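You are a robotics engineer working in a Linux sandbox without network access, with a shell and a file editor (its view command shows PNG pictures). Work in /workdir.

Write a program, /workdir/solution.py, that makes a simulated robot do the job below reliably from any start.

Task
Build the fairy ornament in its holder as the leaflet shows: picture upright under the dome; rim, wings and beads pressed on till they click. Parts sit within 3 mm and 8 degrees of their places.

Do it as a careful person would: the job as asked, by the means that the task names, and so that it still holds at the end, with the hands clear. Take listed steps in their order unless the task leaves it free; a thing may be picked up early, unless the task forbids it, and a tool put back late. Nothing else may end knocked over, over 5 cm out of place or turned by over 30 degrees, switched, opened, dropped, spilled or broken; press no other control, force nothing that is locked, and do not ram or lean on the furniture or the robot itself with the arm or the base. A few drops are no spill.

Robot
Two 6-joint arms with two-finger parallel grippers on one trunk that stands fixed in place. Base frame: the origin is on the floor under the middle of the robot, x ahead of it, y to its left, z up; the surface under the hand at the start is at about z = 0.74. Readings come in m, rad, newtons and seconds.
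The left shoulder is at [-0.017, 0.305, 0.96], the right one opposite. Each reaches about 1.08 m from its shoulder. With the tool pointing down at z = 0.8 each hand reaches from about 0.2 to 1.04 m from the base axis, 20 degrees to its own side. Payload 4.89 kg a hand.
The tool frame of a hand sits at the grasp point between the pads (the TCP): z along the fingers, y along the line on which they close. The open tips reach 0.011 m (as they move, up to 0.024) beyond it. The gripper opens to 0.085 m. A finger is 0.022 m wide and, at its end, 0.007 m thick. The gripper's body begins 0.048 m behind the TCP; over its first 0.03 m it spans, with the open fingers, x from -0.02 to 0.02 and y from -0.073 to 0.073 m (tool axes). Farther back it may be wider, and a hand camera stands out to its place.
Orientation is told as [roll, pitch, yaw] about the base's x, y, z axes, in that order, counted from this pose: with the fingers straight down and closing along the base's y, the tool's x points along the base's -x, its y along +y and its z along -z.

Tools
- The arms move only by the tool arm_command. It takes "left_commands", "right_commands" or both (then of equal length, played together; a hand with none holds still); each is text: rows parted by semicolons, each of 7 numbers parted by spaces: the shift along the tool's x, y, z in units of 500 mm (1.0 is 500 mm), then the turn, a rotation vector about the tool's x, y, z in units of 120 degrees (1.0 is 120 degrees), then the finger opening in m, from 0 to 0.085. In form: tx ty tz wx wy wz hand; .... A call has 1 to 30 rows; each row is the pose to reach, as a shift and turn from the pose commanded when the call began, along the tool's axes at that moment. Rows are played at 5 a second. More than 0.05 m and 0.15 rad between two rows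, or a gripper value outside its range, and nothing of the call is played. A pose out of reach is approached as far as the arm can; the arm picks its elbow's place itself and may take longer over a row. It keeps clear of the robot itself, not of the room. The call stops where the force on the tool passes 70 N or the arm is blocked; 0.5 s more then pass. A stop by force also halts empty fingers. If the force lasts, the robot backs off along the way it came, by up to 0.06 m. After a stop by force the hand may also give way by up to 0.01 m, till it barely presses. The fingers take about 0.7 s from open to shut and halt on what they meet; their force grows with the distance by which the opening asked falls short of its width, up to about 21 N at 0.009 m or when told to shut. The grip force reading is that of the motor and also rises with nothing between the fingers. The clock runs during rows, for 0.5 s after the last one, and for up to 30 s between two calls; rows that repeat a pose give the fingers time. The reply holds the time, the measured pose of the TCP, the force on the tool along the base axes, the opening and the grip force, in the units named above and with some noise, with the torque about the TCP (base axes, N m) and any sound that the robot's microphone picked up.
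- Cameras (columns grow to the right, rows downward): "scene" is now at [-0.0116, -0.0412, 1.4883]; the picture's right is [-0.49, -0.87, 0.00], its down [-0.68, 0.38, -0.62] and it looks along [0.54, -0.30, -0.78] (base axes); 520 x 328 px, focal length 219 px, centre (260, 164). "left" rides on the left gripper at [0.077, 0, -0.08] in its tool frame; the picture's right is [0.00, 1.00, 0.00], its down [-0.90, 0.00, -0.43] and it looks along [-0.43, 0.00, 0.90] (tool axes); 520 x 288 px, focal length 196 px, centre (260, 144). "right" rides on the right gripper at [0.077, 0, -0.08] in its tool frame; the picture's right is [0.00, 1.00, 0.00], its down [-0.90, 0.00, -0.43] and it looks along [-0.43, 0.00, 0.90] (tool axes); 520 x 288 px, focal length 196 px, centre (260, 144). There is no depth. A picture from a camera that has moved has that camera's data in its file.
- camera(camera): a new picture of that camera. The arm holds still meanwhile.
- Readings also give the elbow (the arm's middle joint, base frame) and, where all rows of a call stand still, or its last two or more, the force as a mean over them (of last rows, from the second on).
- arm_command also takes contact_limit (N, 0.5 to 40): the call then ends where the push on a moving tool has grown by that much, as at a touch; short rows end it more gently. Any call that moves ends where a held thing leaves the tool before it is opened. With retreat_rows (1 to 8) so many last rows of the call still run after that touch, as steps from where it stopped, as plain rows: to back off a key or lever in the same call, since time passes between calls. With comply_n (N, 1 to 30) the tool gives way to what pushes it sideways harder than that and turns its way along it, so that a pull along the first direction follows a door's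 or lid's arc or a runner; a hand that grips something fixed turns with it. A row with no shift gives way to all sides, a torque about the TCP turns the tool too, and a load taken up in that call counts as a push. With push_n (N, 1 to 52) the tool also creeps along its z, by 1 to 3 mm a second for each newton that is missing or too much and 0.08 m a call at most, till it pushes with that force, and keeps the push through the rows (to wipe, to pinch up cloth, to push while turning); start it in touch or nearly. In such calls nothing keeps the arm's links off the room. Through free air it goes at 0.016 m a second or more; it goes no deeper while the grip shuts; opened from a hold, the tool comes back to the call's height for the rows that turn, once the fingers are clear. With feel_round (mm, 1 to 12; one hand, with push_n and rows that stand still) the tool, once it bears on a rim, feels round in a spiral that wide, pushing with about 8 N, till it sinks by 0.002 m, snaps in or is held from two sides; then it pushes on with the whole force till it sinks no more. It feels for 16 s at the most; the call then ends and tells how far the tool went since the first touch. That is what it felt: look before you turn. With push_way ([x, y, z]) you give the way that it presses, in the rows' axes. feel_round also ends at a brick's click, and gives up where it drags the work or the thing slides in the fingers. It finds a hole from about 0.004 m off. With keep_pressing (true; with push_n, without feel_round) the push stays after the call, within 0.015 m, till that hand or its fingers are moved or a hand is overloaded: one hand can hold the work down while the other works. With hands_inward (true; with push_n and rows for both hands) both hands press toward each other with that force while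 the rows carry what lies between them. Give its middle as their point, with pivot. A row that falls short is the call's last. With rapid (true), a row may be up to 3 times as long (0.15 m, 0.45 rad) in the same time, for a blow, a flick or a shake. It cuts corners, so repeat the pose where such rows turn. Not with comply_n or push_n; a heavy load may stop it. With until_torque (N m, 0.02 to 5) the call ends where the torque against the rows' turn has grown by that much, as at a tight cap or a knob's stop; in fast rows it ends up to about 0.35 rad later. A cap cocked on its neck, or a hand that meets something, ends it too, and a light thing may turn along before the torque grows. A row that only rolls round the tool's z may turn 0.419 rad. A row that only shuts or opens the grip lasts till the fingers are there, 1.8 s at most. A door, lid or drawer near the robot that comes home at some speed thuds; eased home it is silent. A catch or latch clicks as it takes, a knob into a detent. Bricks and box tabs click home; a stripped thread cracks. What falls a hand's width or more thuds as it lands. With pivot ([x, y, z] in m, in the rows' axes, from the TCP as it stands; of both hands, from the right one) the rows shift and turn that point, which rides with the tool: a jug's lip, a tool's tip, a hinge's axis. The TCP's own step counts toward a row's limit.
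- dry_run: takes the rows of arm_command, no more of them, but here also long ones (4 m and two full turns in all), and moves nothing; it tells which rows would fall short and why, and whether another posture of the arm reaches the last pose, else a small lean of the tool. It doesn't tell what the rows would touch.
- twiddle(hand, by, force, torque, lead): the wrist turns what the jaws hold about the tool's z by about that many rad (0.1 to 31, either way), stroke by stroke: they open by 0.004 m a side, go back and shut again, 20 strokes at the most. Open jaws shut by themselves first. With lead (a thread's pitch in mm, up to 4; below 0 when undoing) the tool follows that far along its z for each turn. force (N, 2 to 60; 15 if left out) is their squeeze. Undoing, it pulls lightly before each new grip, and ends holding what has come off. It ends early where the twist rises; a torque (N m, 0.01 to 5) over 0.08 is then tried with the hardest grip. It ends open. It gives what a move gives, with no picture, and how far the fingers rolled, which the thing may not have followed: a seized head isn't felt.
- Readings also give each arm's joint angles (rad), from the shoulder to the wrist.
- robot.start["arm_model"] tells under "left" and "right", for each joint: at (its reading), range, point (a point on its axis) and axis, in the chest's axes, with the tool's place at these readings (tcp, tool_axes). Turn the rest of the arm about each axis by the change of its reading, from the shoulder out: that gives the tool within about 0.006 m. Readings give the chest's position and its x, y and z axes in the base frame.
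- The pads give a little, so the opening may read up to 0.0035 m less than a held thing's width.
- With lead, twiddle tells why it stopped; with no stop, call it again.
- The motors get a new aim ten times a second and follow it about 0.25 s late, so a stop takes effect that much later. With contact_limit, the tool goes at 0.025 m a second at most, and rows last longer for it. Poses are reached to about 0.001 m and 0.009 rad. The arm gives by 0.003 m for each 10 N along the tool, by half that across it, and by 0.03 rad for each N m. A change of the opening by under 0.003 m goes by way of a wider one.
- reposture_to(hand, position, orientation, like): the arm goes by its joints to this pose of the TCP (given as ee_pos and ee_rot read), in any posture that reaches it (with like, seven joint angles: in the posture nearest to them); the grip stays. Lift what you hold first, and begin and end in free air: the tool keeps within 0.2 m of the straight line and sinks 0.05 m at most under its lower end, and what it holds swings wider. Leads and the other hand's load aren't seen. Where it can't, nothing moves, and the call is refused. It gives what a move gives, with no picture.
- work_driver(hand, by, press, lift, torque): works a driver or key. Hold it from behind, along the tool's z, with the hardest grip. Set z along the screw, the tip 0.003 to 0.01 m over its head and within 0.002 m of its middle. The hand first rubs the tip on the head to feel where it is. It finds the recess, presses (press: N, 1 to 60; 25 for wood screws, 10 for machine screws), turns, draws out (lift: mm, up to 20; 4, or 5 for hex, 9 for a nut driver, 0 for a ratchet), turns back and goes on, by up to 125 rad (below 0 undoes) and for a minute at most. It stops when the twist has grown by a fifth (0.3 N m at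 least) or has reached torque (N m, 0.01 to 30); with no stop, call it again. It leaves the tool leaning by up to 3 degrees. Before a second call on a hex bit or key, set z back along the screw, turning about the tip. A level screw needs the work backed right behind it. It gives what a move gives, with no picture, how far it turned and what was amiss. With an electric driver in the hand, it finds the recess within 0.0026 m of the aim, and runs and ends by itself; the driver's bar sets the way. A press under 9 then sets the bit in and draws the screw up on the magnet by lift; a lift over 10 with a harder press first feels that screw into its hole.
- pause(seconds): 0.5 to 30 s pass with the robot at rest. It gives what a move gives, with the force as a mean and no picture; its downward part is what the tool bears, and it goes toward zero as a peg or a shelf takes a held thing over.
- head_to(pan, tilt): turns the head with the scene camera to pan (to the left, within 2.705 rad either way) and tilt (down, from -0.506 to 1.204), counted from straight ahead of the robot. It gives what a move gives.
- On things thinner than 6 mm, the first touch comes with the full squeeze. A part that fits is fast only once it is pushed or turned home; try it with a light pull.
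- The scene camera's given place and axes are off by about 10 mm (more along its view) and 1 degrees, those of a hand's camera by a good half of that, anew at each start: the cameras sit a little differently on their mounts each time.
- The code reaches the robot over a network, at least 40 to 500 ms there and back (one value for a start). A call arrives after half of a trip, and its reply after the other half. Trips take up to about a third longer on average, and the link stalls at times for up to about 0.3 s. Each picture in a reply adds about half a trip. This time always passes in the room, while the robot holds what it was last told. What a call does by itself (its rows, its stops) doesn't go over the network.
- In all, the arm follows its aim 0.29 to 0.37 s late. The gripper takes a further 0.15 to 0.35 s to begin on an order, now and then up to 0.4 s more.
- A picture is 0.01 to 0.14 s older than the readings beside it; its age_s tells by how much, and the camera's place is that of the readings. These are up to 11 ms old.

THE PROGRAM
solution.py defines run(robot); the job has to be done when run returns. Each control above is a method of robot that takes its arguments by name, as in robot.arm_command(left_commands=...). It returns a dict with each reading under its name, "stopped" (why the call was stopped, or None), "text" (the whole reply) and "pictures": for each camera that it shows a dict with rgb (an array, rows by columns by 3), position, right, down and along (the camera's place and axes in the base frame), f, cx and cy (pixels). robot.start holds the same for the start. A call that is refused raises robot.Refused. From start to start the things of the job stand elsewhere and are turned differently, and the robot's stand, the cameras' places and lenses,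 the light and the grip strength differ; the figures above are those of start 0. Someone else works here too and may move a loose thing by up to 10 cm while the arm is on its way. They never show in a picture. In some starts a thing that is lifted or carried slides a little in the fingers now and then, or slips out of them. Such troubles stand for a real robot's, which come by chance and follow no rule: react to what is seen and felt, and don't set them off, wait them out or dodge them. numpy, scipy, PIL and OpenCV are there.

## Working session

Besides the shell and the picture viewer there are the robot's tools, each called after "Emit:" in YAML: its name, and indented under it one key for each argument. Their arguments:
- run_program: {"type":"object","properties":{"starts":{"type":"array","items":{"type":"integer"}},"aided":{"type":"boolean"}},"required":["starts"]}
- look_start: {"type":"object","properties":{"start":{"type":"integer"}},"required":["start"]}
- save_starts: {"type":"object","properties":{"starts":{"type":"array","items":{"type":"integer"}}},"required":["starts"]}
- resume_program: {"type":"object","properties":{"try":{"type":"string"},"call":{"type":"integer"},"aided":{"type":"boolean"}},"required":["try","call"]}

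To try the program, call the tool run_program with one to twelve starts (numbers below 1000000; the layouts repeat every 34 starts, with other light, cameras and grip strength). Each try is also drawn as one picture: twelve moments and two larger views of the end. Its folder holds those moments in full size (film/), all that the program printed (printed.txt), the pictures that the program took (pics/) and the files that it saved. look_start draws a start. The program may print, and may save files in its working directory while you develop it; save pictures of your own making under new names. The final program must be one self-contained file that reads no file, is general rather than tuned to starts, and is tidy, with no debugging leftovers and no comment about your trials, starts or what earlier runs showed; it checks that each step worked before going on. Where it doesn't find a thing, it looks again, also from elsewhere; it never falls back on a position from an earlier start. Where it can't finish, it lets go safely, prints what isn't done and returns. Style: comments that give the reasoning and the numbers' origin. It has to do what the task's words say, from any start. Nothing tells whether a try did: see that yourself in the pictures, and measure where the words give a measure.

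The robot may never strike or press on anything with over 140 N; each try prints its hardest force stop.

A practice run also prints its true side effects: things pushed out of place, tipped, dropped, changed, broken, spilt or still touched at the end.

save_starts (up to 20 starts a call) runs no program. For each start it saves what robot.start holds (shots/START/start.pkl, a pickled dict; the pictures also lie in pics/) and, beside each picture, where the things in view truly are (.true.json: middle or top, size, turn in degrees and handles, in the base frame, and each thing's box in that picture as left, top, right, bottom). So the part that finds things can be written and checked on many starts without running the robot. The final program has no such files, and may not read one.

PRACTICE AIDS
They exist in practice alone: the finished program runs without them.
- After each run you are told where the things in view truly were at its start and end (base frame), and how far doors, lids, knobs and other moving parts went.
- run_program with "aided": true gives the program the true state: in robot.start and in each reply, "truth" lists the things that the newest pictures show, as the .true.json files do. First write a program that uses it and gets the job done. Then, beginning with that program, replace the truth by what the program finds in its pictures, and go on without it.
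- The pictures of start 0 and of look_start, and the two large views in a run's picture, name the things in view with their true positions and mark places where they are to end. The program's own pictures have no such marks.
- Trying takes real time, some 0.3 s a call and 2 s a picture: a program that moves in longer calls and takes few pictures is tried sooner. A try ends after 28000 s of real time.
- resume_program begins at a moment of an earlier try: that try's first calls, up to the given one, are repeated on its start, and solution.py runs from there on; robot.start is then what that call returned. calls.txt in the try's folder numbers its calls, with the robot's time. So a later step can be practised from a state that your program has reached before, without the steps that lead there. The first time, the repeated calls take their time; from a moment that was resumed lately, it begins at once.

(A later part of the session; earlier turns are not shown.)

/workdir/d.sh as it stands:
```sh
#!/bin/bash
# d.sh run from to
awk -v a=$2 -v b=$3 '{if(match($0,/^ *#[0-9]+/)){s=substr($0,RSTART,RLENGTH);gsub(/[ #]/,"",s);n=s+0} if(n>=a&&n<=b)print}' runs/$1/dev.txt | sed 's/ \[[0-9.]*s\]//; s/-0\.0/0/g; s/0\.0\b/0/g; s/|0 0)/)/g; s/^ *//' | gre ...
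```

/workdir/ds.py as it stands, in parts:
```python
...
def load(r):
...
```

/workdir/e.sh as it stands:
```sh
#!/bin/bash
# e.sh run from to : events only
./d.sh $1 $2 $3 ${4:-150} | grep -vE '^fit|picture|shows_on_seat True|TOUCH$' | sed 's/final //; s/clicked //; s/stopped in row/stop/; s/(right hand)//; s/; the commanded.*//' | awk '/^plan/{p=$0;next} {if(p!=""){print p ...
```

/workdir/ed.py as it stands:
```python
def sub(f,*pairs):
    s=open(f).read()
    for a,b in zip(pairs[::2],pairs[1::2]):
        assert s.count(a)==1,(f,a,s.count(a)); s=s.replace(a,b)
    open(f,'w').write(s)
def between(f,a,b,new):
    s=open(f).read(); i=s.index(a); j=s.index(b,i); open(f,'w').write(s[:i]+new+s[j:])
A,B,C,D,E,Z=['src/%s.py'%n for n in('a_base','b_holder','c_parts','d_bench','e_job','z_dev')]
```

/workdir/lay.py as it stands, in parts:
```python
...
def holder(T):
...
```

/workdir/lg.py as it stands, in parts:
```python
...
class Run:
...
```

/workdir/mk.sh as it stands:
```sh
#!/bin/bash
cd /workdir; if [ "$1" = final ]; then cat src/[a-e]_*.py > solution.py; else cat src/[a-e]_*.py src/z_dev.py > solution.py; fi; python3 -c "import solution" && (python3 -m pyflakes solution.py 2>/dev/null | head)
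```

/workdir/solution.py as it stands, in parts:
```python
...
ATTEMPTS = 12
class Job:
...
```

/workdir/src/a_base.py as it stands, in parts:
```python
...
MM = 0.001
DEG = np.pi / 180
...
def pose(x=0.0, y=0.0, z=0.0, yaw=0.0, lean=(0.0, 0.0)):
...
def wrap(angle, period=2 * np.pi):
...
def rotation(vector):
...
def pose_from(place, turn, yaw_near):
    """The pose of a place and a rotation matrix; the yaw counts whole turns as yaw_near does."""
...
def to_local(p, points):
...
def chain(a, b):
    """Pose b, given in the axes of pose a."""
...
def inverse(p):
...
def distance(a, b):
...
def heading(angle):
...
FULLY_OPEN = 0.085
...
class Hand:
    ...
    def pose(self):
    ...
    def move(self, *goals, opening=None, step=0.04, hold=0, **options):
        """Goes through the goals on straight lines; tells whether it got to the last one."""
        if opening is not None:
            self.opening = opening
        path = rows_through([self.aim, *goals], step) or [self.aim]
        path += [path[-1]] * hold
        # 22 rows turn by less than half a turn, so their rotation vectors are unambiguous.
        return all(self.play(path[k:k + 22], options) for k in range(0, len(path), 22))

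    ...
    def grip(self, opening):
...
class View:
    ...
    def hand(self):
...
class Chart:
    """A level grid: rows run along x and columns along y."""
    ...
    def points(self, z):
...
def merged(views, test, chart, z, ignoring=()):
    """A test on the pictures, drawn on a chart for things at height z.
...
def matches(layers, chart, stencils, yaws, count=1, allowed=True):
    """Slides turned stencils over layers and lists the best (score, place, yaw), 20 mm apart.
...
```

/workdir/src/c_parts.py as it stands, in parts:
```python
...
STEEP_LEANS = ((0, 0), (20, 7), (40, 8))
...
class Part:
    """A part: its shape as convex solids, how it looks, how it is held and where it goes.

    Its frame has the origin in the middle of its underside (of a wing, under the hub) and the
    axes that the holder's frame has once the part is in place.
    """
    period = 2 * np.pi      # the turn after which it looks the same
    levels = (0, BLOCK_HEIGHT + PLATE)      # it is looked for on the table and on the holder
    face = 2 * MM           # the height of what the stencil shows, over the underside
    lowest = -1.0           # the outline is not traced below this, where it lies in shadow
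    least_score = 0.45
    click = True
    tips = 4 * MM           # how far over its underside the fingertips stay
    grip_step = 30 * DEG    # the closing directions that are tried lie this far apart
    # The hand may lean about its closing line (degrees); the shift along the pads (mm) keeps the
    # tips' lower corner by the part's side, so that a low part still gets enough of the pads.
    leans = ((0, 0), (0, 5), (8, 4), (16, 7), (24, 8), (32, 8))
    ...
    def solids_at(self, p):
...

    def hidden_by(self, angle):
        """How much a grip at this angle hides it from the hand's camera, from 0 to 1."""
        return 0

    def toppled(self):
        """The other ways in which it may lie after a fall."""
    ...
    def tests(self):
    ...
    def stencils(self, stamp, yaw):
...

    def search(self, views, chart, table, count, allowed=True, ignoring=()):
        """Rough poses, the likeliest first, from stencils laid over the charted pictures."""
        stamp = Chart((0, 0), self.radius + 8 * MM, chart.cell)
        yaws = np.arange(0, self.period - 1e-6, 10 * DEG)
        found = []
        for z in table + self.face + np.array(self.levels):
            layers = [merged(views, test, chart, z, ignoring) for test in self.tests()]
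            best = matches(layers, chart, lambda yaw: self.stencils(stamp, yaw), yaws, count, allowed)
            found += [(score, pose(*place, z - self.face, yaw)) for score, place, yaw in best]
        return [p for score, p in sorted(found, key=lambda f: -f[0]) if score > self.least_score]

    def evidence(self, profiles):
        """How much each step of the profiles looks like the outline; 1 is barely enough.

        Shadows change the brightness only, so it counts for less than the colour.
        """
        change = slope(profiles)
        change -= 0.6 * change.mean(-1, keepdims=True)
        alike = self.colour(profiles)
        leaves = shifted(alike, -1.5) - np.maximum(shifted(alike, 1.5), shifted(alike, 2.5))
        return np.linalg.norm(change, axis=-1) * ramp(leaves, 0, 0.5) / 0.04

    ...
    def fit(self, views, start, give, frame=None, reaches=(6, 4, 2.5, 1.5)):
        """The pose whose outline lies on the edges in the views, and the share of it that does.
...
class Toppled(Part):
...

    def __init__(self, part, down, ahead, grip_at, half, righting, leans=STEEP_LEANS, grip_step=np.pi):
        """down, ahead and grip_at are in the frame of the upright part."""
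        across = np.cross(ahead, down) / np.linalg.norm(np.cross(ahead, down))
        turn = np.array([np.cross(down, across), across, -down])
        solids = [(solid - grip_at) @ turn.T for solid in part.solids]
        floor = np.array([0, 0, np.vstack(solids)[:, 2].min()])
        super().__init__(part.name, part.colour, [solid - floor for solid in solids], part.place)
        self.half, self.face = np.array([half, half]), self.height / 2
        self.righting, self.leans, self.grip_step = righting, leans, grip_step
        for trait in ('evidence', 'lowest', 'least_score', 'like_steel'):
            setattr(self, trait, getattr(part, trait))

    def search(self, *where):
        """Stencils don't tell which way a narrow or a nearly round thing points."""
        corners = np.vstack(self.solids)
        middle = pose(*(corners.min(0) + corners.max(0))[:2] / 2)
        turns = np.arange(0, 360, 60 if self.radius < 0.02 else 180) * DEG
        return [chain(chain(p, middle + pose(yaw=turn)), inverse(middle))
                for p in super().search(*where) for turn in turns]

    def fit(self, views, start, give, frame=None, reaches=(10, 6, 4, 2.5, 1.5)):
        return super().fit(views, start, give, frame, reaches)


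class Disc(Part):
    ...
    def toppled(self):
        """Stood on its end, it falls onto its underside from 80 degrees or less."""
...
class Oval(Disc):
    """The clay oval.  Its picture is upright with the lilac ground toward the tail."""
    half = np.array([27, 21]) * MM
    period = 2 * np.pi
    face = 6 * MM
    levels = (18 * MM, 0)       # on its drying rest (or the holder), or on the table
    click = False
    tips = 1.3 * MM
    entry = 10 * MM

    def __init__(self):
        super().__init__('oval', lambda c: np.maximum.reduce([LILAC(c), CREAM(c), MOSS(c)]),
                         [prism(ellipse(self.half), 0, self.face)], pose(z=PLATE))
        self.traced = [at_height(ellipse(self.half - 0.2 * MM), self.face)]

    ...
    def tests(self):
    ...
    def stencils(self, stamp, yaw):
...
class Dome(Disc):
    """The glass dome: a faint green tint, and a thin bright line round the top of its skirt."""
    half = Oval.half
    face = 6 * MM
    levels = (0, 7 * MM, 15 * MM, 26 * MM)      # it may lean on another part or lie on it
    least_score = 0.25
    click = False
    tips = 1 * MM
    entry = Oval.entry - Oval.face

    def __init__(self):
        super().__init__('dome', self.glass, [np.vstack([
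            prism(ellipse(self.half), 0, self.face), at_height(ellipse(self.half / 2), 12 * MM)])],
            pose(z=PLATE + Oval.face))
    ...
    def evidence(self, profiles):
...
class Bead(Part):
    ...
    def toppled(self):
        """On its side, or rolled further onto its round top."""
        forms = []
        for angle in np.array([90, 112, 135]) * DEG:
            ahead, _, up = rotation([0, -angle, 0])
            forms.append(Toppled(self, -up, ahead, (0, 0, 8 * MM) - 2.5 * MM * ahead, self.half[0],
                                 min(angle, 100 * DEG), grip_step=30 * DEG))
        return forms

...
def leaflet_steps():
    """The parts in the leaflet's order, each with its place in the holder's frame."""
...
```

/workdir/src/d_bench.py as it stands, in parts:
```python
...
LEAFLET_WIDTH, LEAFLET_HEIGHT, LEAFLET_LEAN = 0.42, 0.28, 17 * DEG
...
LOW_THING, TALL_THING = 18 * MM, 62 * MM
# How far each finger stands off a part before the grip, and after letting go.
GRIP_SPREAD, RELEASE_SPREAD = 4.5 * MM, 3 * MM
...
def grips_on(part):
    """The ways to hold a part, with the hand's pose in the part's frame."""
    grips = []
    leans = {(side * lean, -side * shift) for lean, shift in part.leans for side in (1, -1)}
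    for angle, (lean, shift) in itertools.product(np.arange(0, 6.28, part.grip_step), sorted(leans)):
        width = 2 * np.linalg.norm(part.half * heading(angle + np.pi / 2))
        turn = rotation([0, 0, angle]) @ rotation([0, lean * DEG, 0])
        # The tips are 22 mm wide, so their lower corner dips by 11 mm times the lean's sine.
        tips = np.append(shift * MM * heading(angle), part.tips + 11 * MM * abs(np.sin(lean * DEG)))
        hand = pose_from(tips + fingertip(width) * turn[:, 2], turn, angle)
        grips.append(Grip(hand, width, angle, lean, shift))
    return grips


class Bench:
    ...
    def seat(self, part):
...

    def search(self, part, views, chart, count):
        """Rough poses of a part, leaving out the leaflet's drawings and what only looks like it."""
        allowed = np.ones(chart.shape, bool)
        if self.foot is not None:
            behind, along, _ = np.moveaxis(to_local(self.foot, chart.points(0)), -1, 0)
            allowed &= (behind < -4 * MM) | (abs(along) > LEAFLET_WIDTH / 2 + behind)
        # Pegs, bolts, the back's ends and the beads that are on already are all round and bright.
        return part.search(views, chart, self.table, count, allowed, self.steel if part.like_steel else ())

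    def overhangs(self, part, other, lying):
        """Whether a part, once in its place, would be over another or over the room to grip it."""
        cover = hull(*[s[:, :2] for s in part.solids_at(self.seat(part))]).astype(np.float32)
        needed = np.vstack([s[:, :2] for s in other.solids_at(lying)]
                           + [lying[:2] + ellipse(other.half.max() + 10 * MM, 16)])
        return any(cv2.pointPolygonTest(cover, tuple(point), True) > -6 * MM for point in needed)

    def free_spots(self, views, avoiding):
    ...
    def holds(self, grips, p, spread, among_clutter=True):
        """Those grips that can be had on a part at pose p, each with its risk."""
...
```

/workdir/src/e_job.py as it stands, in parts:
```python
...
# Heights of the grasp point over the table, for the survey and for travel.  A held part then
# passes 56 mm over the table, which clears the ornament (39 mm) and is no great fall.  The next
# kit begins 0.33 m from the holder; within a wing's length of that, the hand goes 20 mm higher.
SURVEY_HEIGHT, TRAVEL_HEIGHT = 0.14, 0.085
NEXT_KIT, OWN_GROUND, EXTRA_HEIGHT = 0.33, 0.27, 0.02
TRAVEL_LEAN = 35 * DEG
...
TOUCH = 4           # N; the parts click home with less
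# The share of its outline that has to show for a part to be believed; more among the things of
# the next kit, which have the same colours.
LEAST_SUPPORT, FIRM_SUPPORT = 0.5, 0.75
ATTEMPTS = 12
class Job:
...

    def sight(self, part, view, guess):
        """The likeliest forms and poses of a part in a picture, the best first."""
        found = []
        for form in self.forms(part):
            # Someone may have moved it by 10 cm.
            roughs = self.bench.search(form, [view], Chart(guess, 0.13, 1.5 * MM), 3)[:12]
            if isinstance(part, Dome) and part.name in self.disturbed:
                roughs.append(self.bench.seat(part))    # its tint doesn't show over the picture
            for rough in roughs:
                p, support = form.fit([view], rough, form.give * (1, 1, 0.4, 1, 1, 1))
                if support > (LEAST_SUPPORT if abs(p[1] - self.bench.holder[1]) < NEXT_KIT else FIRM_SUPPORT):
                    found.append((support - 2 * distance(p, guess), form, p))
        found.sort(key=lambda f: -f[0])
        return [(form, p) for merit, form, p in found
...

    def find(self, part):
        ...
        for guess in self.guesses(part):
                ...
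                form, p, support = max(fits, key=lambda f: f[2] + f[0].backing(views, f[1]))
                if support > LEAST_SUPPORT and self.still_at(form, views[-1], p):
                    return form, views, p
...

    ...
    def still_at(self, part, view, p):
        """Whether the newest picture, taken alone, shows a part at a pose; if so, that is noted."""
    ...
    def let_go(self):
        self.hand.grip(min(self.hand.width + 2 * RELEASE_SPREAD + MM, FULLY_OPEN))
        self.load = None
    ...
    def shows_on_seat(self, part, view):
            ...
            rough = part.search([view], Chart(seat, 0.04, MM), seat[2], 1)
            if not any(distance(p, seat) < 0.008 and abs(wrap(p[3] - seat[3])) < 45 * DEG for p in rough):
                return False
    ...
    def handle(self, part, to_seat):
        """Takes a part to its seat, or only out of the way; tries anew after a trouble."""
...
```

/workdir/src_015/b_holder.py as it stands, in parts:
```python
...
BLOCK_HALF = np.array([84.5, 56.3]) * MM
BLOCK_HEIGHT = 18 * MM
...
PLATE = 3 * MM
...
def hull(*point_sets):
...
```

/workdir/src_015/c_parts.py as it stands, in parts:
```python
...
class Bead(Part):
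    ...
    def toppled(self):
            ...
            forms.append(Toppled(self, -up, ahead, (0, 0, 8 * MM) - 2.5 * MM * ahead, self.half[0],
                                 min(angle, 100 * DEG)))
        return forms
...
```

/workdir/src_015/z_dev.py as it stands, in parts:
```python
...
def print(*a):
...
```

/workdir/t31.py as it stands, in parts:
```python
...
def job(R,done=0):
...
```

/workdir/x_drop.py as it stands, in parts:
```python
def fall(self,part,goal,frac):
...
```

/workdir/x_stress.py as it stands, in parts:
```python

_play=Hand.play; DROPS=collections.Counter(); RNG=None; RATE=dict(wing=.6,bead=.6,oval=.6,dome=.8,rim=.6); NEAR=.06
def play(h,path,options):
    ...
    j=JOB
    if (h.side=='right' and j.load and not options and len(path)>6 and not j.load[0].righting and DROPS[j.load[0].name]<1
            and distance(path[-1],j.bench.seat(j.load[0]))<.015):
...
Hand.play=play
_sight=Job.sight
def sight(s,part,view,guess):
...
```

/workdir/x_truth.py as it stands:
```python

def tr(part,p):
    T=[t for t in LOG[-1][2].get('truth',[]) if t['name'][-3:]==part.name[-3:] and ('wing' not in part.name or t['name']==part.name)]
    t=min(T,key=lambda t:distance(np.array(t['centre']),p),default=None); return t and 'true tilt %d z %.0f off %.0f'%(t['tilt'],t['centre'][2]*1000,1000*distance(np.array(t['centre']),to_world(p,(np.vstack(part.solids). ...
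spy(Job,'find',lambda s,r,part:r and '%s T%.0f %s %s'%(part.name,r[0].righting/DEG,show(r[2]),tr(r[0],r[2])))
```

Emit:
run_program:
  starts: [3,10,12,20]
  aided: true

```text
start 3: the program ran to its end; ended at 1080 s after 428 calls; force stops 0; side effects: none; picture: runs/019_start3/film.png
truly, at the start (base frame, m): dusted clay oval middle [0.685, -0.153, 0.761], turned -69.0 degrees; glass dome middle [0.852, -0.053, 0.746], turned -166.0 degrees; brass rim middle [0.814, -0.192, 0.747], turned 9.0 degrees; purple wing middle [0.583, -0.481, 0.746], turned 158.0 degrees; pink wing middle [0.615, -0.375, 0.746], turned -48.0 degrees; green wing middle [0.628, -0.563, 0.746], turned -132.0 degrees; yellow wing middle [0.855, -0.435, 0.746], turned 141.0 degrees; pearl bead middle [0.916, -0.501, 0.747], turned 104.0 degrees; pearl bead middle [0.919, -0.541, 0.747], turned -131.0 degrees; pearl bead middle [0.775, -0.435, 0.747], turned 116.0 degrees; ornament back middle [0.759, -0.32, 0.764], turned -90.0 degrees; picket fence middle [0.7, 0.045, 0.757], turned -85.0 degrees; drying rest middle [0.68, -0.117, 0.749], turned -81.0 degrees; window wall middle [0.702, 0.145, 0.771], turned -93.0 degrees
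truly, at the end (base frame, m): dusted clay oval middle [0.759, -0.32, 0.764], turned -89.0 degrees; glass dome middle [0.759, -0.319, 0.773], turned -90.0 degrees; brass rim middle [0.76, -0.32, 0.768], turned 90.0 degrees; purple wing middle [0.794, -0.386, 0.767], turned -90.0 degrees; pink wing middle [0.794, -0.254, 0.767], turned -90.0 degrees; green wing middle [0.726, -0.375, 0.767], turned -89.0 degrees; yellow wing middle [0.726, -0.265, 0.767], turned -90.0 degrees; pearl bead middle [0.691, -0.32, 0.768], turned 98.0 degrees; pearl bead middle [0.713, -0.32, 0.768], turned -66.0 degrees; pearl bead middle [0.807, -0.32, 0.768], turned 86.0 degrees; ornament back middle [0.758, -0.32, 0.764], turned -90.0 degrees; drying rest middle [0.68, -0.117, 0.749], turned -81.0 degrees; leaflet middle [1.066, -0.236, 0.873], turned -92.0 degrees; picket fence middle [0.7, 0.045, 0.757], turned -85.0 degrees; picket fence middle [0.76, 0.045, 0.757], turned -94.0 degrees; signpost middle [0.834, 0.066, 0.765], turned -100.0 degrees
#73 the dome slipped out of the fingers
#153 the pink wing isn't where it was a moment ago
#188 the pink wing slipped out of the fingers
#230 the purple wing slipped out of the fingers
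#271 the yellow wing slipped out of the fingers
#313 the green wing slipped out of the fingers
calls 428 t 1080.0 cpu 183 left 0

start 10: the program ran to its end; ended at 1382 s after 583 calls; force stops 0; side effects: house stem was pushed out of place; picture: runs/019_start10/film.png
truly, at the start (base frame, m): dusted clay oval middle [0.67, -0.217, 0.761], turned -78.0 degrees; glass dome middle [0.588, -0.142, 0.746], turned 107.0 degrees; brass rim middle [0.786, -0.186, 0.747], turned 82.0 degrees; purple wing middle [0.846, -0.316, 0.746], turned 16.0 degrees; pink wing middle [0.788, -0.484, 0.746], turned 48.0 degrees; green wing middle [0.581, -0.393, 0.746], turned 14.0 degrees; yellow wing middle [0.543, -0.53, 0.746], turned 72.0 degrees; pearl bead middle [0.797, -0.667, 0.747], turned -74.0 degrees; pearl bead middle [0.711, -0.48, 0.747], turned -39.0 degrees; picket fence middle [0.65, -0.005, 0.757], turned -85.0 degrees; window wall middle [0.652, 0.095, 0.771], turned -93.0 degrees; picket fence middle [0.71, -0.005, 0.757], turned -94.0 degrees; window wall middle [0.722, 0.095, 0.771], turned -84.0 degrees; drying rest middle [0.67, -0.18, 0.749], turned -90.0 degrees; signpost middle [0.784, 0.016, 0.765], turned -100.0 degrees; plain wall middle [0.652, 0.19, 0.771], turned -86.0 degrees
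truly, at the end (base frame, m): dusted clay oval middle [0.709, -0.37, 0.764], turned -90.0 degrees; glass dome middle [0.709, -0.371, 0.773], turned 89.0 degrees; brass rim middle [0.71, -0.37, 0.768], turned 90.0 degrees; purple wing middle [0.744, -0.436, 0.767], turned -90.0 degrees; pink wing middle [0.744, -0.304, 0.767], turned -90.0 degrees; green wing middle [0.676, -0.426, 0.767], turned -89.0 degrees; yellow wing middle [0.676, -0.315, 0.767], turned -91.0 degrees; pearl bead middle [0.663, -0.37, 0.768], turned 165.0 degrees; pearl bead middle [0.757, -0.37, 0.768], turned -76.0 degrees; pearl bead middle [0.711, -0.48, 0.747], turned -39.0 degrees; toadstool stem middle [0.533, -0.14, 0.759], turned -130.0 degrees; drying rest middle [0.669, -0.17, 0.749], turned -89.0 degrees; picket fence middle [0.65, -0.005, 0.757], turned -85.0 degrees; picket fence middle [0.71, -0.005, 0.757], turned -94.0 degrees; window wall middle [0.652, 0.095, 0.771], turned -93.0 degrees; ornament back middle [0.708, -0.37, 0.764], turned -90.0 degrees
#75 the dome slipped out of the fingers
#160 the rim slipped out of the fingers
#278 the purple wing slipped out of the fingers
#352 the yellow wing slipped out of the fingers
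#497 the lower tail bead didn't come down on the bare table
#501 the lower tail bead didn't come down on the bare table
#505 the lower tail bead didn't come down on the bare table
#509 the lower tail bead didn't come down on the bare table
#513 the lower tail bead didn't come down on the bare table
#522 the lower tail bead isn't where it was a moment ago
#528 the lower tail bead isn't where it was a moment ago
#534 the lower tail bead isn't where it was a moment ago
#540 the lower tail bead isn't where it was a moment ago
#546 the lower tail bead isn't where it was a moment ago
#552 the lower tail bead isn't where it was a moment ago
#558 the lower tail bead isn't where it was a moment ago
#564 the lower tail bead isn't where it was a moment ago
#570 the lower tail bead isn't where it was a moment ago
#576 the lower tail bead isn't where it was a moment ago
#582 the lower tail bead isn't where it was a moment ago
#582 giving up on the lower tail bead
#583 not done: lower tail bead
calls 583 t 1381.7 cpu 289 left 1

start 12: the program ran to its end; ended at 892 s after 393 calls; force stops 0; side effects: none; picture: runs/019_start12/film.png
truly, at the start (base frame, m): dusted clay oval middle [0.602, -0.183, 0.761], turned -101.0 degrees; glass dome middle [0.816, -0.129, 0.746], turned 157.0 degrees; brass rim middle [0.617, -0.33, 0.747], turned 103.0 degrees; purple wing middle [0.807, -0.515, 0.746], turned 111.0 degrees; pink wing middle [0.851, -0.029, 0.746], turned -148.0 degrees; green wing middle [0.588, -0.456, 0.746], turned -158.0 degrees; yellow wing middle [0.678, -0.556, 0.746], turned -89.0 degrees; pearl bead middle [0.917, -0.525, 0.747], turned 43.0 degrees; pearl bead middle [0.727, -0.666, 0.747], turned 42.0 degrees; pearl bead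 middle [0.8, -0.601, 0.747], turned 164.0 degrees; drying rest middle [0.616, -0.149, 0.749], turned -113.0 degrees; picket fence middle [0.7, 0.045, 0.757], turned -85.0 degrees; ornament back middle [0.759, -0.32, 0.764], turned -90.0 degrees; window wall middle [0.702, 0.145, 0.771], turned -93.0 degrees
truly, at the end (base frame, m): dusted clay oval middle [0.759, -0.32, 0.764], turned -90.0 degrees; glass dome middle [0.759, -0.32, 0.773], turned 90.0 degrees; brass rim middle [0.76, -0.32, 0.768], turned 91.0 degrees; purple wing middle [0.794, -0.386, 0.767], turned -90.0 degrees; pink wing middle [0.794, -0.254, 0.767], turned -90.0 degrees; green wing middle [0.726, -0.375, 0.767], turned -90.0 degrees; yellow wing middle [0.726, -0.265, 0.767], turned -88.0 degrees; pearl bead middle [0.691, -0.32, 0.768], turned 39.0 degrees; pearl bead middle [0.807, -0.32, 0.768], turned 14.0 degrees; pearl bead middle [0.713, -0.32, 0.768], turned 160.0 degrees; ornament back middle [0.758, -0.32, 0.764], turned -90.0 degrees; drying rest middle [0.616, -0.149, 0.749], turned -113.0 degrees; leaflet middle [1.066, -0.256, 0.873], turned -90.0 degrees; picket fence middle [0.7, 0.045, 0.757], turned -85.0 degrees; picket fence middle [0.76, 0.045, 0.757], turned -94.0 degrees; signpost middle [0.834, 0.066, 0.765], turned -100.0 degrees
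#74 the dome slipped out of the fingers
#135 the rim slipped out of the fingers
#194 the pink wing slipped out of the fingers
#257 the yellow wing slipped out of the fingers
#322 the top bead slipped out of the fingers
calls 393 t 891.6 cpu 139 left 0

start 20: the program ran to its end; ended at 716 s after 256 calls; force stops 0; side effects: none; picture: runs/019_start20/film.png
truly, at the start (base frame, m): dusted clay oval middle [0.779, -0.18, 0.761], turned -95.0 degrees; glass dome middle [0.684, -0.23, 0.746], turned -88.0 degrees; brass rim middle [0.909, -0.138, 0.747], turned 137.0 degrees; purple wing middle [0.883, -0.528, 0.746], turned -64.0 degrees; pink wing middle [0.912, -0.252, 0.746], turned 45.0 degrees; green wing middle [0.934, -0.352, 0.746], turned 93.0 degrees; yellow wing middle [0.654, -0.529, 0.746], turned -103.0 degrees; pearl bead middle [0.671, -0.447, 0.747], turned -89.0 degrees; window wall middle [0.752, 0.095, 0.771], turned -93.0 degrees; picket fence middle [0.75, -0.005, 0.757], turned -85.0 degrees; ornament back middle [0.809, -0.37, 0.764], turned -90.0 degrees
truly, at the end (base frame, m): dusted clay oval middle [0.811, -0.37, 0.764], turned -90.0 degrees; glass dome middle [0.81, -0.37, 0.773], turned -89.0 degrees; brass rim middle [0.81, -0.37, 0.768], turned 89.0 degrees; purple wing middle [0.883, -0.528, 0.746], turned -64.0 degrees; pink wing middle [0.812, -0.283, 0.743], turned -178.0 degrees; green wing middle [0.934, -0.352, 0.746], turned 93.0 degrees; yellow wing middle [0.654, -0.529, 0.746], turned -103.0 degrees; pearl bead middle [0.961, -0.514, 0.747], turned 134.0 degrees; pearl bead middle [0.969, -0.474, 0.747], turned 145.0 degrees; pearl bead middle [0.671, -0.447, 0.747], turned -89.0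 degrees; ornament back middle [0.809, -0.37, 0.764], turned -90.0 degrees; drying rest middle [0.79, -0.145, 0.749], turned -107.0 degrees; leaflet middle [1.114, -0.417, 0.873], turned -89.0 degrees; picket fence middle [0.81, -0.005, 0.757], turned -94.0 degrees; picket fence middle [0.75, -0.005, 0.757], turned -85.0 degrees; signpost middle [0.884, 0.016, 0.765], turned -100.0 degrees
#64 the dome isn't where it was a moment ago
#82 the dome slipped out of the fingers
#168 the rim slipped out of the fingers
#209 the pink wing slipped out of the fingers
#215 the hand has no room at the pink wing
#219 the hand has no room at the pink wing
#223 the hand has no room at the pink wing
#227 the hand has no room at the pink wing
#231 the hand has no room at the pink wing
#235 the hand has no room at the pink wing
#239 the hand has no room at the pink wing
#243 the hand has no room at the pink wing
#247 the hand has no room at the pink wing
#251 the hand has no room at the pink wing
#255 the hand has no room at the pink wing
#255 giving up on the pink wing
#256 not done: pink wing, purple wing, yellow wing, green wing, top bead, upper tail bead, lower tail bead
calls 256 t 715.7 cpu 170 left 7
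```

```bash
cd /workdir && for r in 3 10 12 20; do echo "== $r"; ./e.sh 019_start$r 36 999 130 | awk '/FORCED/{f=1} f&&/^(find|UNSEEN)/{print; if(/^find/)f=0}'; done; ./e.sh 019_start10 455 530 130 | grep -v '^lower'; python3 sf.py 019_start10 486F 486 519F 519; cp v/a.png v/b.png;  python3 sf.py 019_start20 211F 211 213 215
```

```text
== 3
find dome T0 (775.6 -234.9 743.1|7.1|-5.4 3.2) true tilt 8 z 749 off 0
find pink wing T0 (714.2 -303.8 759.0|11.3|0 -8.3) true tilt 7 z 766 off 0
find purple wing T0 (745.3 -398.7 745.2|68.5|11.1 4.2) true tilt 12 z 751 off 0
find yellow wing T0 (757.9 -312.4 778.5|320.6|-8.0 -1.1) true tilt 8 z 782 off 0
find green wing T108 (706.1 -440.6 740|112.4) true tilt 167 z 743 off 6
== 10
find dome T112 (674.2 -264.8 739.9|-0.1) true tilt 180 z 746 off 0
find rim T0 (725.7 -322.5 759.9|0.5|-3.1 0.7) true tilt 4 z 767 off 0
find purple wing T0 (684.5 -441.7 744.6|57.3|19.0 -3.5) true tilt 19 z 752 off 0
UNSEEN #354 [([-106.0, 5.0, -2.0], 21)]
find yellow wing T0 (624.3 -368.4 757.6|39.6|4.2 -21.9) true tilt 21 z 756 off 0
== 12
find dome T112 (762.2 -298.1 770|163.1|-26.4 -0.3) true tilt 26 z 775 off 0
UNSEEN #137 [([-64.0, -5.0, 9.0], 3)]
find rim T0 (696.6 -324.7 759.8|5.9|2.1 -4.7) true tilt 3 z 767 off 0
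find pink wing T0 (759.0 -268.1 760.2|22.6|-20.2 -6.9) true tilt 20 z 757 off 1
find yellow wing T0 (714.5 -340.5 762.2|340.4|18.0 -30.8) true tilt 35 z 769 off 0
find top bead T0 (800.5 -349.2 757.6|8.2) true tilt 0 z 765 off 0
== 20
UNSEEN #84 [([-26.0, 77.0, -3.0], 25)]
find dome T0 (783.3 -295.2 749.3|159.5|-25.3 -0.6) true tilt 25 z 755 off 1
find rim T0 (810.2 -362.2 769.0|3.7|-15.6 0.5) true tilt 16 z 775 off 1
find pink wing T108 (824.9 -284.4 739.8|390.7) true tilt 170 z 743 off 8
>> the upper tail bead is in place t=1056
find lower tail bead T0 (790.1 149.9 760.9|-5.1) true tilt 0 z 768 off 521
plan pick (790.6 150.3 790.9|40.2|5.2 -6.1) w15 False put (540.2 -217.8 769.3|40.2|5.2 -6.1)
pick held (-4.9 0 -29.4|-44.9|0.2 8.2) w 14.0
>> the lower tail bead didn't come down on the bare table t=1131
>> the lower tail bead didn't come down on the bare table t=1138
>> the lower tail bead didn't come down on the bare table t=1144
>> the lower tail bead didn't come down on the bare table t=1150
>> the lower tail bead didn't come down on the bare table t=1157
find lower tail bead T0 (532.8 -139.6 762.1|-6.8) true tilt 0 z 768 off 322
plan pick (532.8 -139.6 790.1|-6.8) w15 True put (640.3 -370.2 789.0|0)
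>> the lower tail bead isn't where it was a moment ago t=1183
find lower tail bead T0 (532.6 -139.5 761.5|6.0) true tilt 0 z 768 off 322
plan pick (532.6 -139.5 789.5|6.0) w15 True put (640.3 -370.2 789.0|0)
>> the lower tail bead isn't where it was a moment ago t=1202
```

View /workdir/v/b.png

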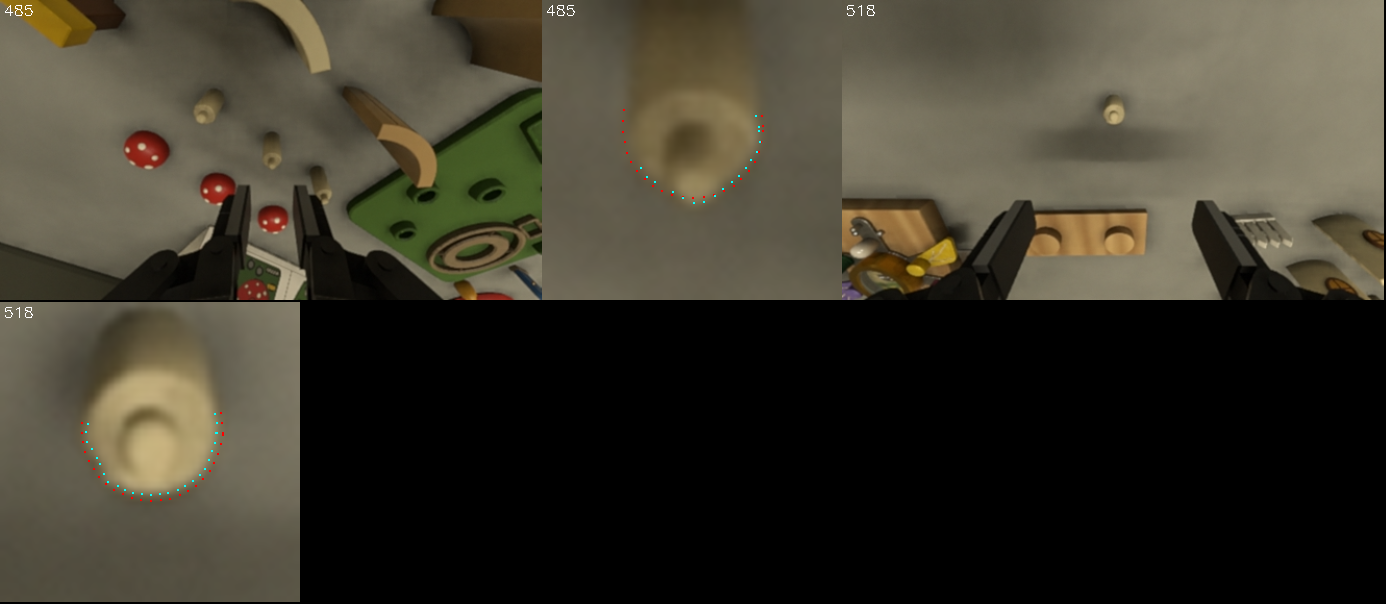

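View /workdir/v/a.png

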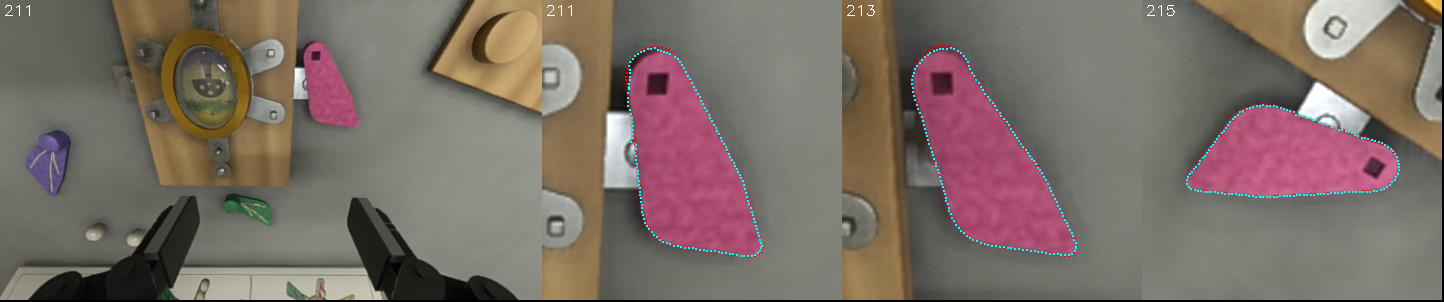

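```bash
cd /workdir && python3 - <<'EOF'
from ed import *
sub(A,"""            self.opening = opening
""","""            self.opening = min(opening, FULLY_OPEN)
""")
sub(C,"""    levels = (0, BLOCK_HEIGHT + PLATE)      # it is looked for on the table and on the holder
""","""    levels = (0,)           # heights over the table at which it may lie at first
""",
"""    levels = (18 * MM, 0)       # on its drying rest (or the holder), or on the table
""","""    levels = (18 * MM, 0)       # on its drying rest, or on the table
""",
"""    levels = (0, 7 * MM, 15 * MM, 26 * MM)      # it may lean on another part or lie on it
""","""    levels = (0, 7 * MM, 15 * MM)       # it may lean on another part or lie on it
""",
"""    def hidden_by(self, angle):
        \"\"\"How much""",'''    def handles(self):
        """Where it can be gripped: the middle of the grip, the hand's yaw and the width there."""
        return [(np.zeros(2), angle, 2 * np.linalg.norm(self.half * heading(angle + np.pi / 2)))
                for angle in np.arange(0, 6.28, self.grip_step)]

    def hidden_by(self, angle):
        """How much''',
"leans=STEEP_LEANS, grip_step=np.pi):","leans=STEEP_LEANS):",
"""        self.righting, self.leans, self.grip_step = righting, leans, grip_step
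""","""        self.righting, self.leans = righting, leans
        self.long = self.radius > 0.02
""",
"min(angle, 100 * DEG), grip_step=30 * DEG))","min(angle, 100 * DEG)))")
between(C,"    def search(self, views, chart, table","    def evidence(self, profiles):",'''    def search(self, views, chart, z, count, allowed=True, ignoring=()):
        """Scores and rough poses for it lying at height z, from stencils on the charted pictures."""
        stamp = Chart((0, 0), self.radius + 8 * MM, chart.cell)
        layers = [merged(views, test, chart, z + self.face, ignoring) for test in self.tests()]
        best = matches(layers, chart, lambda yaw: self.stencils(stamp, yaw),
                       np.arange(0, self.period - 1e-6, 10 * DEG), count, allowed)
        return [(score, pose(*place, z, yaw)) for score, place, yaw in best if score > self.least_score]

''')
between(C,"    def search(self, *where):","    def fit(self, views, start, give, frame=None, reaches=(10",'''    def handles(self):
        """To get it out of a tight spot, a long part may also be held end to end."""
        handles = super().handles()
        if not self.long:
            return handles
        flat = hull(np.vstack(self.solids)[:, :2])
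        a, b = flat[list(divmod(distance_matrix(flat, flat).argmax(), len(flat)))]
        return [handle for handle in handles if abs(wrap(handle[1], np.pi)) < DEG] + [
            ((a + b) / 2, np.arctan2(-x, y), np.hypot(x, y)) for x, y in (a - b, b - a)]

    def search(self, *where):
        """Stencils don't tell which way a narrow or a nearly round thing points."""
        corners = np.vstack(self.solids)
        middle = pose(*(corners.min(0) + corners.max(0))[:2] / 2)
        return [(score, chain(chain(p, middle + pose(yaw=turn * DEG)), inverse(middle)))
                for score, p in super().search(*where) for turn in range(0, 360, 180 if self.long else 60)]

''')
between(D,"    for angle, (lean, shift) in itertools","        hand = pose_from(tips",'''    for (middle, angle, width), (lean, shift) in itertools.product(part.handles(), sorted(leans)):
        turn = rotation([0, 0, angle]) @ rotation([0, lean * DEG, 0])
        # The tips are 22 mm wide, so their lower corner dips by 11 mm times the lean's sine.
        tips = np.append(middle + shift * MM * heading(angle), part.tips + 11 * MM * abs(np.sin(lean * DEG)))
''')
between(D,"    def search(self, part, views, chart, count):","    def overhangs",'''    def search(self, part, views, chart, count):
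        """Rough poses of a part, the likeliest first, leaving out what only looks like it."""
        places = chart.points(0)
        allowed = abs(places[..., 1] - self.holder[1]) < NEXT_KIT + 0.11
        if self.foot is not None:
            behind, along, _ = np.moveaxis(to_local(self.foot, places), -1, 0)
            allowed &= (behind < -4 * MM) | (abs(along) > LEAFLET_WIDTH / 2 + behind)
        on_holder = (abs(to_local(self.holder, places)[..., :2]) < BLOCK_HALF + 0.03).all(-1)
        # Pegs, bolts, the back's ends and the beads that are on already are all round and bright.
        ignoring = self.steel if part.like_steel else ()
        found = part.search(views, chart, self.holder[2] + PLATE, count, on_holder, ignoring)
        for level in part.levels:
            found += part.search(views, chart, self.table + level, count, allowed, ignoring)
        return [p for _, p in sorted(found, key=lambda f: -f[0])]

''')
sub(D,"""# How far each finger stands off""","""# The next kit begins this far to the side of the holder, and no part starts farther out.
NEXT_KIT = 0.33
# How far each finger stands off""")
sub(E,"""# passes 56 mm over the table, which clears the ornament (39 mm) and is no great fall.  The next
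# kit begins 0.33 m from the holder; within a wing's length of that, the hand goes 20 mm higher.
""","""# passes 56 mm over the table, which clears the ornament (39 mm) and is no great fall.  Within a
# wing's length of the next kit, the hand goes 20 mm higher.
""","NEXT_KIT, OWN_GROUND, EXTRA_HEIGHT = 0.33, 0.27, 0.02","OWN_GROUND, EXTRA_HEIGHT = NEXT_KIT - 0.06, 0.02",
"""# The share of its outline that has to show for a part to be believed; more among the things of
# the next kit, which have the same colours.
""","""# The share of its outline that has to show for a part to be believed, and to be beyond doubt.
""",
"""                if support > (LEAST_SUPPORT if abs(p[1] - self.bench.holder[1]) < NEXT_KIT else FIRM_SUPPORT):
""","""                if self.believable(p, support):
""",
"if support > LEAST_SUPPORT and self.still_at(form","if self.believable(p, support) and self.still_at(form",
"""    def sight(self, part, view, guess):""",'''    def believable(self, p, support):
        """Things of the next kit look much like the parts, but they stand taller."""
        if abs(p[1] - self.bench.holder[1]) < NEXT_KIT:
            return support > LEAST_SUPPORT
        return support > FIRM_SUPPORT and p[2] < self.bench.table + 8 * MM

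    def sight(self, part, view, guess):''',
"self.hand.grip(min(self.hand.width + 2 * RELEASE_SPREAD + MM, FULLY_OPEN))","self.hand.grip(self.hand.width + 2 * RELEASE_SPREAD + MM)",
"""if not any(distance(p, seat) < 0.008 and abs(wrap(p[3] - seat[3])) < 45 * DEG for p in rough):""",
"""if not any(distance(p, seat) < 0.008 and abs(wrap(p[3] - seat[3])) < 45 * DEG for _, p in rough):""")
EOF
./mk.sh; cat > t34.py <<'EOF'
# share of fallen poses next to the holder that leave no grip
from t31 import *
rng=np.random.default_rng(0); R=Run('019_start20'); steps=leaflet_steps()
for idx,fi in((0,1),(2,0),(3,0),(3,1),(3,2),(6,0),(6,1),(7,0),(7,1),(9,1)):
    J=job(R,idx); B=J.bench; part=steps[idx]; form=([part]+part.toppled())[fi]; G=grips_on(form); n=0; bad=collections.Counter()
    low=[hull(s[:,:2]).astype(np.float32) for s in B.solids[:2]]
    while n<60:
        p=pose(*(B.holder[:2]+rng.uniform(-1,1,2)*(BLOCK_HALF+.06)),B.table,rng.uniform(0,6.28))
        pts=np.vstack(form.solids_at(p))[:,:2]; h=hull(pts); e=np.vstack([np.linspace(a,b,8) for a,b in zip(h,np.roll(h,1,0))])
        gap=min(-cv2.pointPolygonTest(o,tuple(map(float,q)),True) for o in low for q in e[::2])
        if not 0<gap<.02: continue
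        n+=1
        for sp in(4.5,2):
            bad[sp]+=not any(B.holds([g],p,sp*MM,False) for g in G)
    print(part.name,'T%.0f'%(form.righting/DEG),dict(bad),'of',n)
EOF
python3 t34.py
```

```text
oval T112 {4.5: 0, 2: 0} of 60
rim T0 {4.5: 0, 2: 0} of 60
pink wing T0 {4.5: 0, 2: 0} of 60
pink wing T108 {4.5: 4, 2: 4} of 60
pink wing T55 {4.5: 20, 2: 18} of 60
green wing T0 {4.5: 13, 2: 10} of 60
green wing T108 {4.5: 27, 2: 24} of 60
top bead T0 {4.5: 24, 2: 22} of 60
top bead T90 {4.5: 22, 2: 19} of 60
lower tail bead T90 {4.5: 31, 2: 31} of 60
```

```bash
cd /workdir && python3 - <<'EOF'
from ed import *
sub('x_stress.py',"RATE=dict(wing=.6,bead=.6,oval=.6,dome=.8,rim=.6); NEAR=.06","RATE=dict(wing=0,bead=1,oval=.7,dome=0,rim=0); NEAR=.1; MOST=3",
"len(path)>6 and","len(path)>3 and","DROPS[j.load[0].name]<1","DROPS[j.load[0].name]<MOST",
"_sight=Job.sight","""_handle=Job.handle
def handle(s,part,to_seat):
    try: _handle(s,part,to_seat)
    except Trouble as t:
        if 'bead' not in part.name: raise
        print('SKIP',t); s.lying.setdefault(part.name,pose())
Job.handle=handle; ATTEMPTS=8
_sight=Job.sight""")
EOF
./mk.sh; cat x_stress.py x_truth.py >> solution.py; python3 -c "import solution"
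```

```text
(no output)
```

Emit:
run_program:
  starts: [44,11,13]
  aided: true

```text
start 44: the program ran to its end; ended at 1702 s after 656 calls; force stops 0; side effects: none; picture: runs/020_start44/film.png
truly, at the start (base frame, m): dusted clay oval middle [0.67, -0.217, 0.761], turned -78.0 degrees; glass dome middle [0.588, -0.142, 0.746], turned 107.0 degrees; brass rim middle [0.786, -0.186, 0.747], turned 82.0 degrees; purple wing middle [0.846, -0.316, 0.746], turned 16.0 degrees; pink wing middle [0.788, -0.484, 0.746], turned 48.0 degrees; green wing middle [0.581, -0.393, 0.746], turned 14.0 degrees; yellow wing middle [0.543, -0.53, 0.746], turned 72.0 degrees; pearl bead middle [0.769, -0.255, 0.747], turned 165.0 degrees; pearl bead middle [0.797, -0.667, 0.747], turned -74.0 degrees; pearl bead middle [0.711, -0.48, 0.747], turned -39.0 degrees; picket fence middle [0.65, -0.005, 0.757], turned -85.0 degrees; picket fence middle [0.71, -0.005, 0.757], turned -94.0 degrees; window wall middle [0.652, 0.095, 0.771], turned -93.0 degrees; drying rest middle [0.67, -0.18, 0.749], turned -90.0 degrees; window wall middle [0.722, 0.095, 0.771], turned -84.0 degrees; signpost middle [0.784, 0.016, 0.765], turned -100.0 degrees
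truly, at the end (base frame, m): dusted clay oval middle [0.71, -0.37, 0.764], turned -89.0 degrees; glass dome middle [0.709, -0.37, 0.773], turned 90.0 degrees; brass rim middle [0.71, -0.37, 0.768], turned 90.0 degrees; purple wing middle [0.744, -0.436, 0.767], turned -89.0 degrees; pink wing middle [0.744, -0.304, 0.767], turned -90.0 degrees; green wing middle [0.676, -0.426, 0.767], turned -90.0 degrees; yellow wing middle [0.677, -0.315, 0.767], turned -93.0 degrees; pearl bead middle [0.641, -0.371, 0.768], turned -173.0 degrees; pearl bead middle [0.757, -0.37, 0.768], turned 14.0 degrees; pearl bead middle [0.71, -0.519, 0.747], turned -34.0 degrees; ornament back middle [0.708, -0.37, 0.764], turned -90.0 degrees; drying rest middle [0.67, -0.18, 0.749], turned -90.0 degrees; leaflet middle [1.002, -0.304, 0.873], turned -88.0 degrees; picket fence middle [0.65, -0.005, 0.757], turned -85.0 degrees; picket fence middle [0.71, -0.005, 0.757], turned -94.0 degrees; signpost middle [0.784, 0.016, 0.765], turned -100.0 degrees
#48 the oval slipped out of the fingers
#272 the top bead slipped out of the fingers
#288 the top bead slipped out of the fingers
#353 the top bead slipped out of the fingers
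#395 the upper tail bead slipped out of the fingers
#413 the upper tail bead slipped out of the fingers
#447 the fingers didn't close on the upper tail bead
#459 the fingers didn't close on the upper tail bead
#471 the fingers didn't close on the upper tail bead
#530 the upper tail bead slipped out of the fingers
#530 SKIP giving up on the upper tail bead
#553 the lower tail bead slipped out of the fingers
#613 the lower tail bead slipped out of the fingers
#630 the lower tail bead slipped out of the fingers
calls 656 t 1702.3 cpu 387 left 0

start 11: the program ran to its end; ended at 1960 s after 827 calls; force stops 0; side effects: none; picture: runs/020_start11/film.png
truly, at the start (base frame, m): dusted clay oval middle [0.697, -0.144, 0.761], turned -85.0 degrees; glass dome middle [0.799, -0.121, 0.746], turned 51.0 degrees; brass rim middle [0.868, -0.453, 0.747], turned 8.0 degrees; purple wing middle [0.598, -0.18, 0.746], turned 81.0 degrees; pink wing middle [0.833, -0.014, 0.746], turned 122.0 degrees; green wing middle [0.622, -0.387, 0.746], turned 74.0 degrees; yellow wing middle [0.661, -0.551, 0.746], turned -58.0 degrees; pearl bead middle [0.751, -0.507, 0.747], turned 38.0 degrees; pearl bead middle [0.606, -0.687, 0.747], turned -142.0 degrees; pearl bead middle [0.717, -0.414, 0.747], turned 87.0 degrees; drying rest middle [0.701, -0.108, 0.749], turned -97.0 degrees; picket fence middle [0.7, 0.045, 0.757], turned -85.0 degrees; picket fence middle [0.76, 0.045, 0.757], turned -94.0 degrees; window wall middle [0.702, 0.145, 0.771], turned -93.0 degrees; window wall middle [0.772, 0.145, 0.771], turned -84.0 degrees; signpost middle [0.834, 0.066, 0.765], turned -100.0 degrees
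truly, at the end (base frame, m): dusted clay oval middle [0.76, -0.32, 0.764], turned -89.0 degrees; glass dome middle [0.76, -0.321, 0.773], turned 93.0 degrees; brass rim middle [0.76, -0.32, 0.768], turned 90.0 degrees; purple wing middle [0.794, -0.386, 0.767], turned -91.0 degrees; pink wing middle [0.794, -0.254, 0.767], turned -89.0 degrees; green wing middle [0.726, -0.375, 0.767], turned -90.0 degrees; yellow wing middle [0.726, -0.265, 0.767], turned -91.0 degrees; pearl bead middle [0.713, -0.32, 0.768], turned 151.0 degrees; pearl bead middle [0.691, -0.32, 0.768], turned -6.0 degrees; pearl bead middle [0.807, -0.32, 0.768], turned -148.0 degrees; ornament back middle [0.758, -0.32, 0.764], turned -90.0 degrees; drying rest middle [0.701, -0.108, 0.749], turned -97.0 degrees; leaflet middle [1.053, -0.218, 0.873], turned -87.0 degrees; picket fence middle [0.7, 0.045, 0.757], turned -85.0 degrees; picket fence middle [0.76, 0.045, 0.757], turned -94.0 degrees; signpost middle [0.834, 0.066, 0.765], turned -100.0 degrees
#48 the oval slipped out of the fingers
#87 the oval slipped out of the fingers
#149 the oval slipped out of the fingers
#201 the dome isn't where it was a moment ago
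#217 the dome slipped out of the fingers
#386 the top bead slipped out of the fingers
#421 the top bead slipped out of the fingers
#484 the top bead slipped out of the fingers
#603 the upper tail bead slipped out of the fingers
#638 the upper tail bead slipped out of the fingers
#672 the upper tail bead slipped out of the fingers
#760 the lower tail bead slipped out of the fingers
#776 the lower tail bead slipped out of the fingers
#792 the lower tail bead slipped out of the fingers
calls 827 t 1959.9 cpu 382 left 0

start 13: the program ran to its end; ended at 1827 s after 661 calls; force stops 0; side effects: none; picture: runs/020_start13/film.png
truly, at the start (base frame, m): dusted clay oval middle [0.498, -0.124, 0.761], turned -41.0 degrees; glass dome middle [0.71, -0.257, 0.746], turned -91.0 degrees; brass rim middle [0.627, -0.174, 0.747], turned 161.0 degrees; purple wing middle [0.608, -0.471, 0.746], turned -8.0 degrees; pink wing middle [0.451, -0.426, 0.746], turned 86.0 degrees; green wing middle [0.498, -0.22, 0.746], turned 101.0 degrees; yellow wing middle [0.616, -0.586, 0.746], turned -99.0 degrees; pearl bead middle [0.448, -0.274, 0.747], turned 56.0 degrees; pearl bead middle [0.713, -0.619, 0.747], turned -169.0 degrees; drying rest middle [0.476, -0.095, 0.749], turned -53.0 degrees; picket fence middle [0.5, 0.045, 0.757], turned -85.0 degrees; picket fence middle [0.56, 0.045, 0.757], turned -94.0 degrees; ornament back middle [0.559, -0.32, 0.764], turned -90.0 degrees; signpost middle [0.634, 0.066, 0.765], turned -100.0 degrees; window wall middle [0.502, 0.145, 0.771], turned -93.0 degrees; window wall middle [0.572, 0.145, 0.771], turned -84.0 degrees
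truly, at the end (base frame, m): dusted clay oval middle [0.56, -0.321, 0.764], turned -88.0 degrees; glass dome middle [0.56, -0.321, 0.773], turned -90.0 degrees; brass rim middle [0.56, -0.32, 0.768], turned 90.0 degrees; purple wing middle [0.594, -0.386, 0.767], turned -89.0 degrees; pink wing middle [0.593, -0.254, 0.767], turned -89.0 degrees; green wing middle [0.526, -0.376, 0.767], turned -89.0 degrees; yellow wing middle [0.525, -0.266, 0.767], turned -87.0 degrees; pearl bead middle [0.577, -0.647, 0.747], turned -89.0 degrees; pearl bead middle [0.592, -0.653, 0.747], turned -82.0 degrees; pearl bead middle [0.611, -0.384, 0.747], turned -111.0 degrees; ornament back middle [0.558, -0.32, 0.764], turned -90.0 degrees; plain wall middle [0.502, 0.24, 0.771], turned -86.0 degrees; plain wall middle [0.572, 0.24, 0.771], turned -95.0 degrees
#49 the oval slipped out of the fingers
#60 the fingers didn't close on the oval
#71 the fingers didn't close on the oval
#83 the fingers didn't close on the oval
#95 the fingers didn't close on the oval
#107 the fingers didn't close on the oval
#298 the top bead slipped out of the fingers
#304 the hand has no room at the top bead
#308 the hand has no room at the top bead
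#316 the hand has no room at the top bead
#324 the hand has no room at the top bead
#328 the hand has no room at the top bead
#332 the hand has no room at the top bead
#348 the top bead slipped out of the fingers
#348 SKIP giving up on the top bead
#363 the upper tail bead slipped out of the fingers
#400 the upper tail bead slipped out of the fingers
#460 the upper tail bead didn't come down on the bare table
#505 the fingers didn't close on the upper tail bead
#505 SKIP giving up on the upper tail bead
#518 the lower tail bead slipped out of the fingers
#531 the fingers didn't close on the lower tail bead
#545 the lower tail bead didn't come down on the bare table
#592 the lower tail bead didn't come down on the bare table
#596 the lower tail bead didn't come down on the bare table
#610 the fingers didn't close on the lower tail bead
#649 the lower tail bead didn't come down on the bare table
#660 SKIP giving up on the lower tail bead
calls 661 t 1826.9 cpu 432 left 0
```

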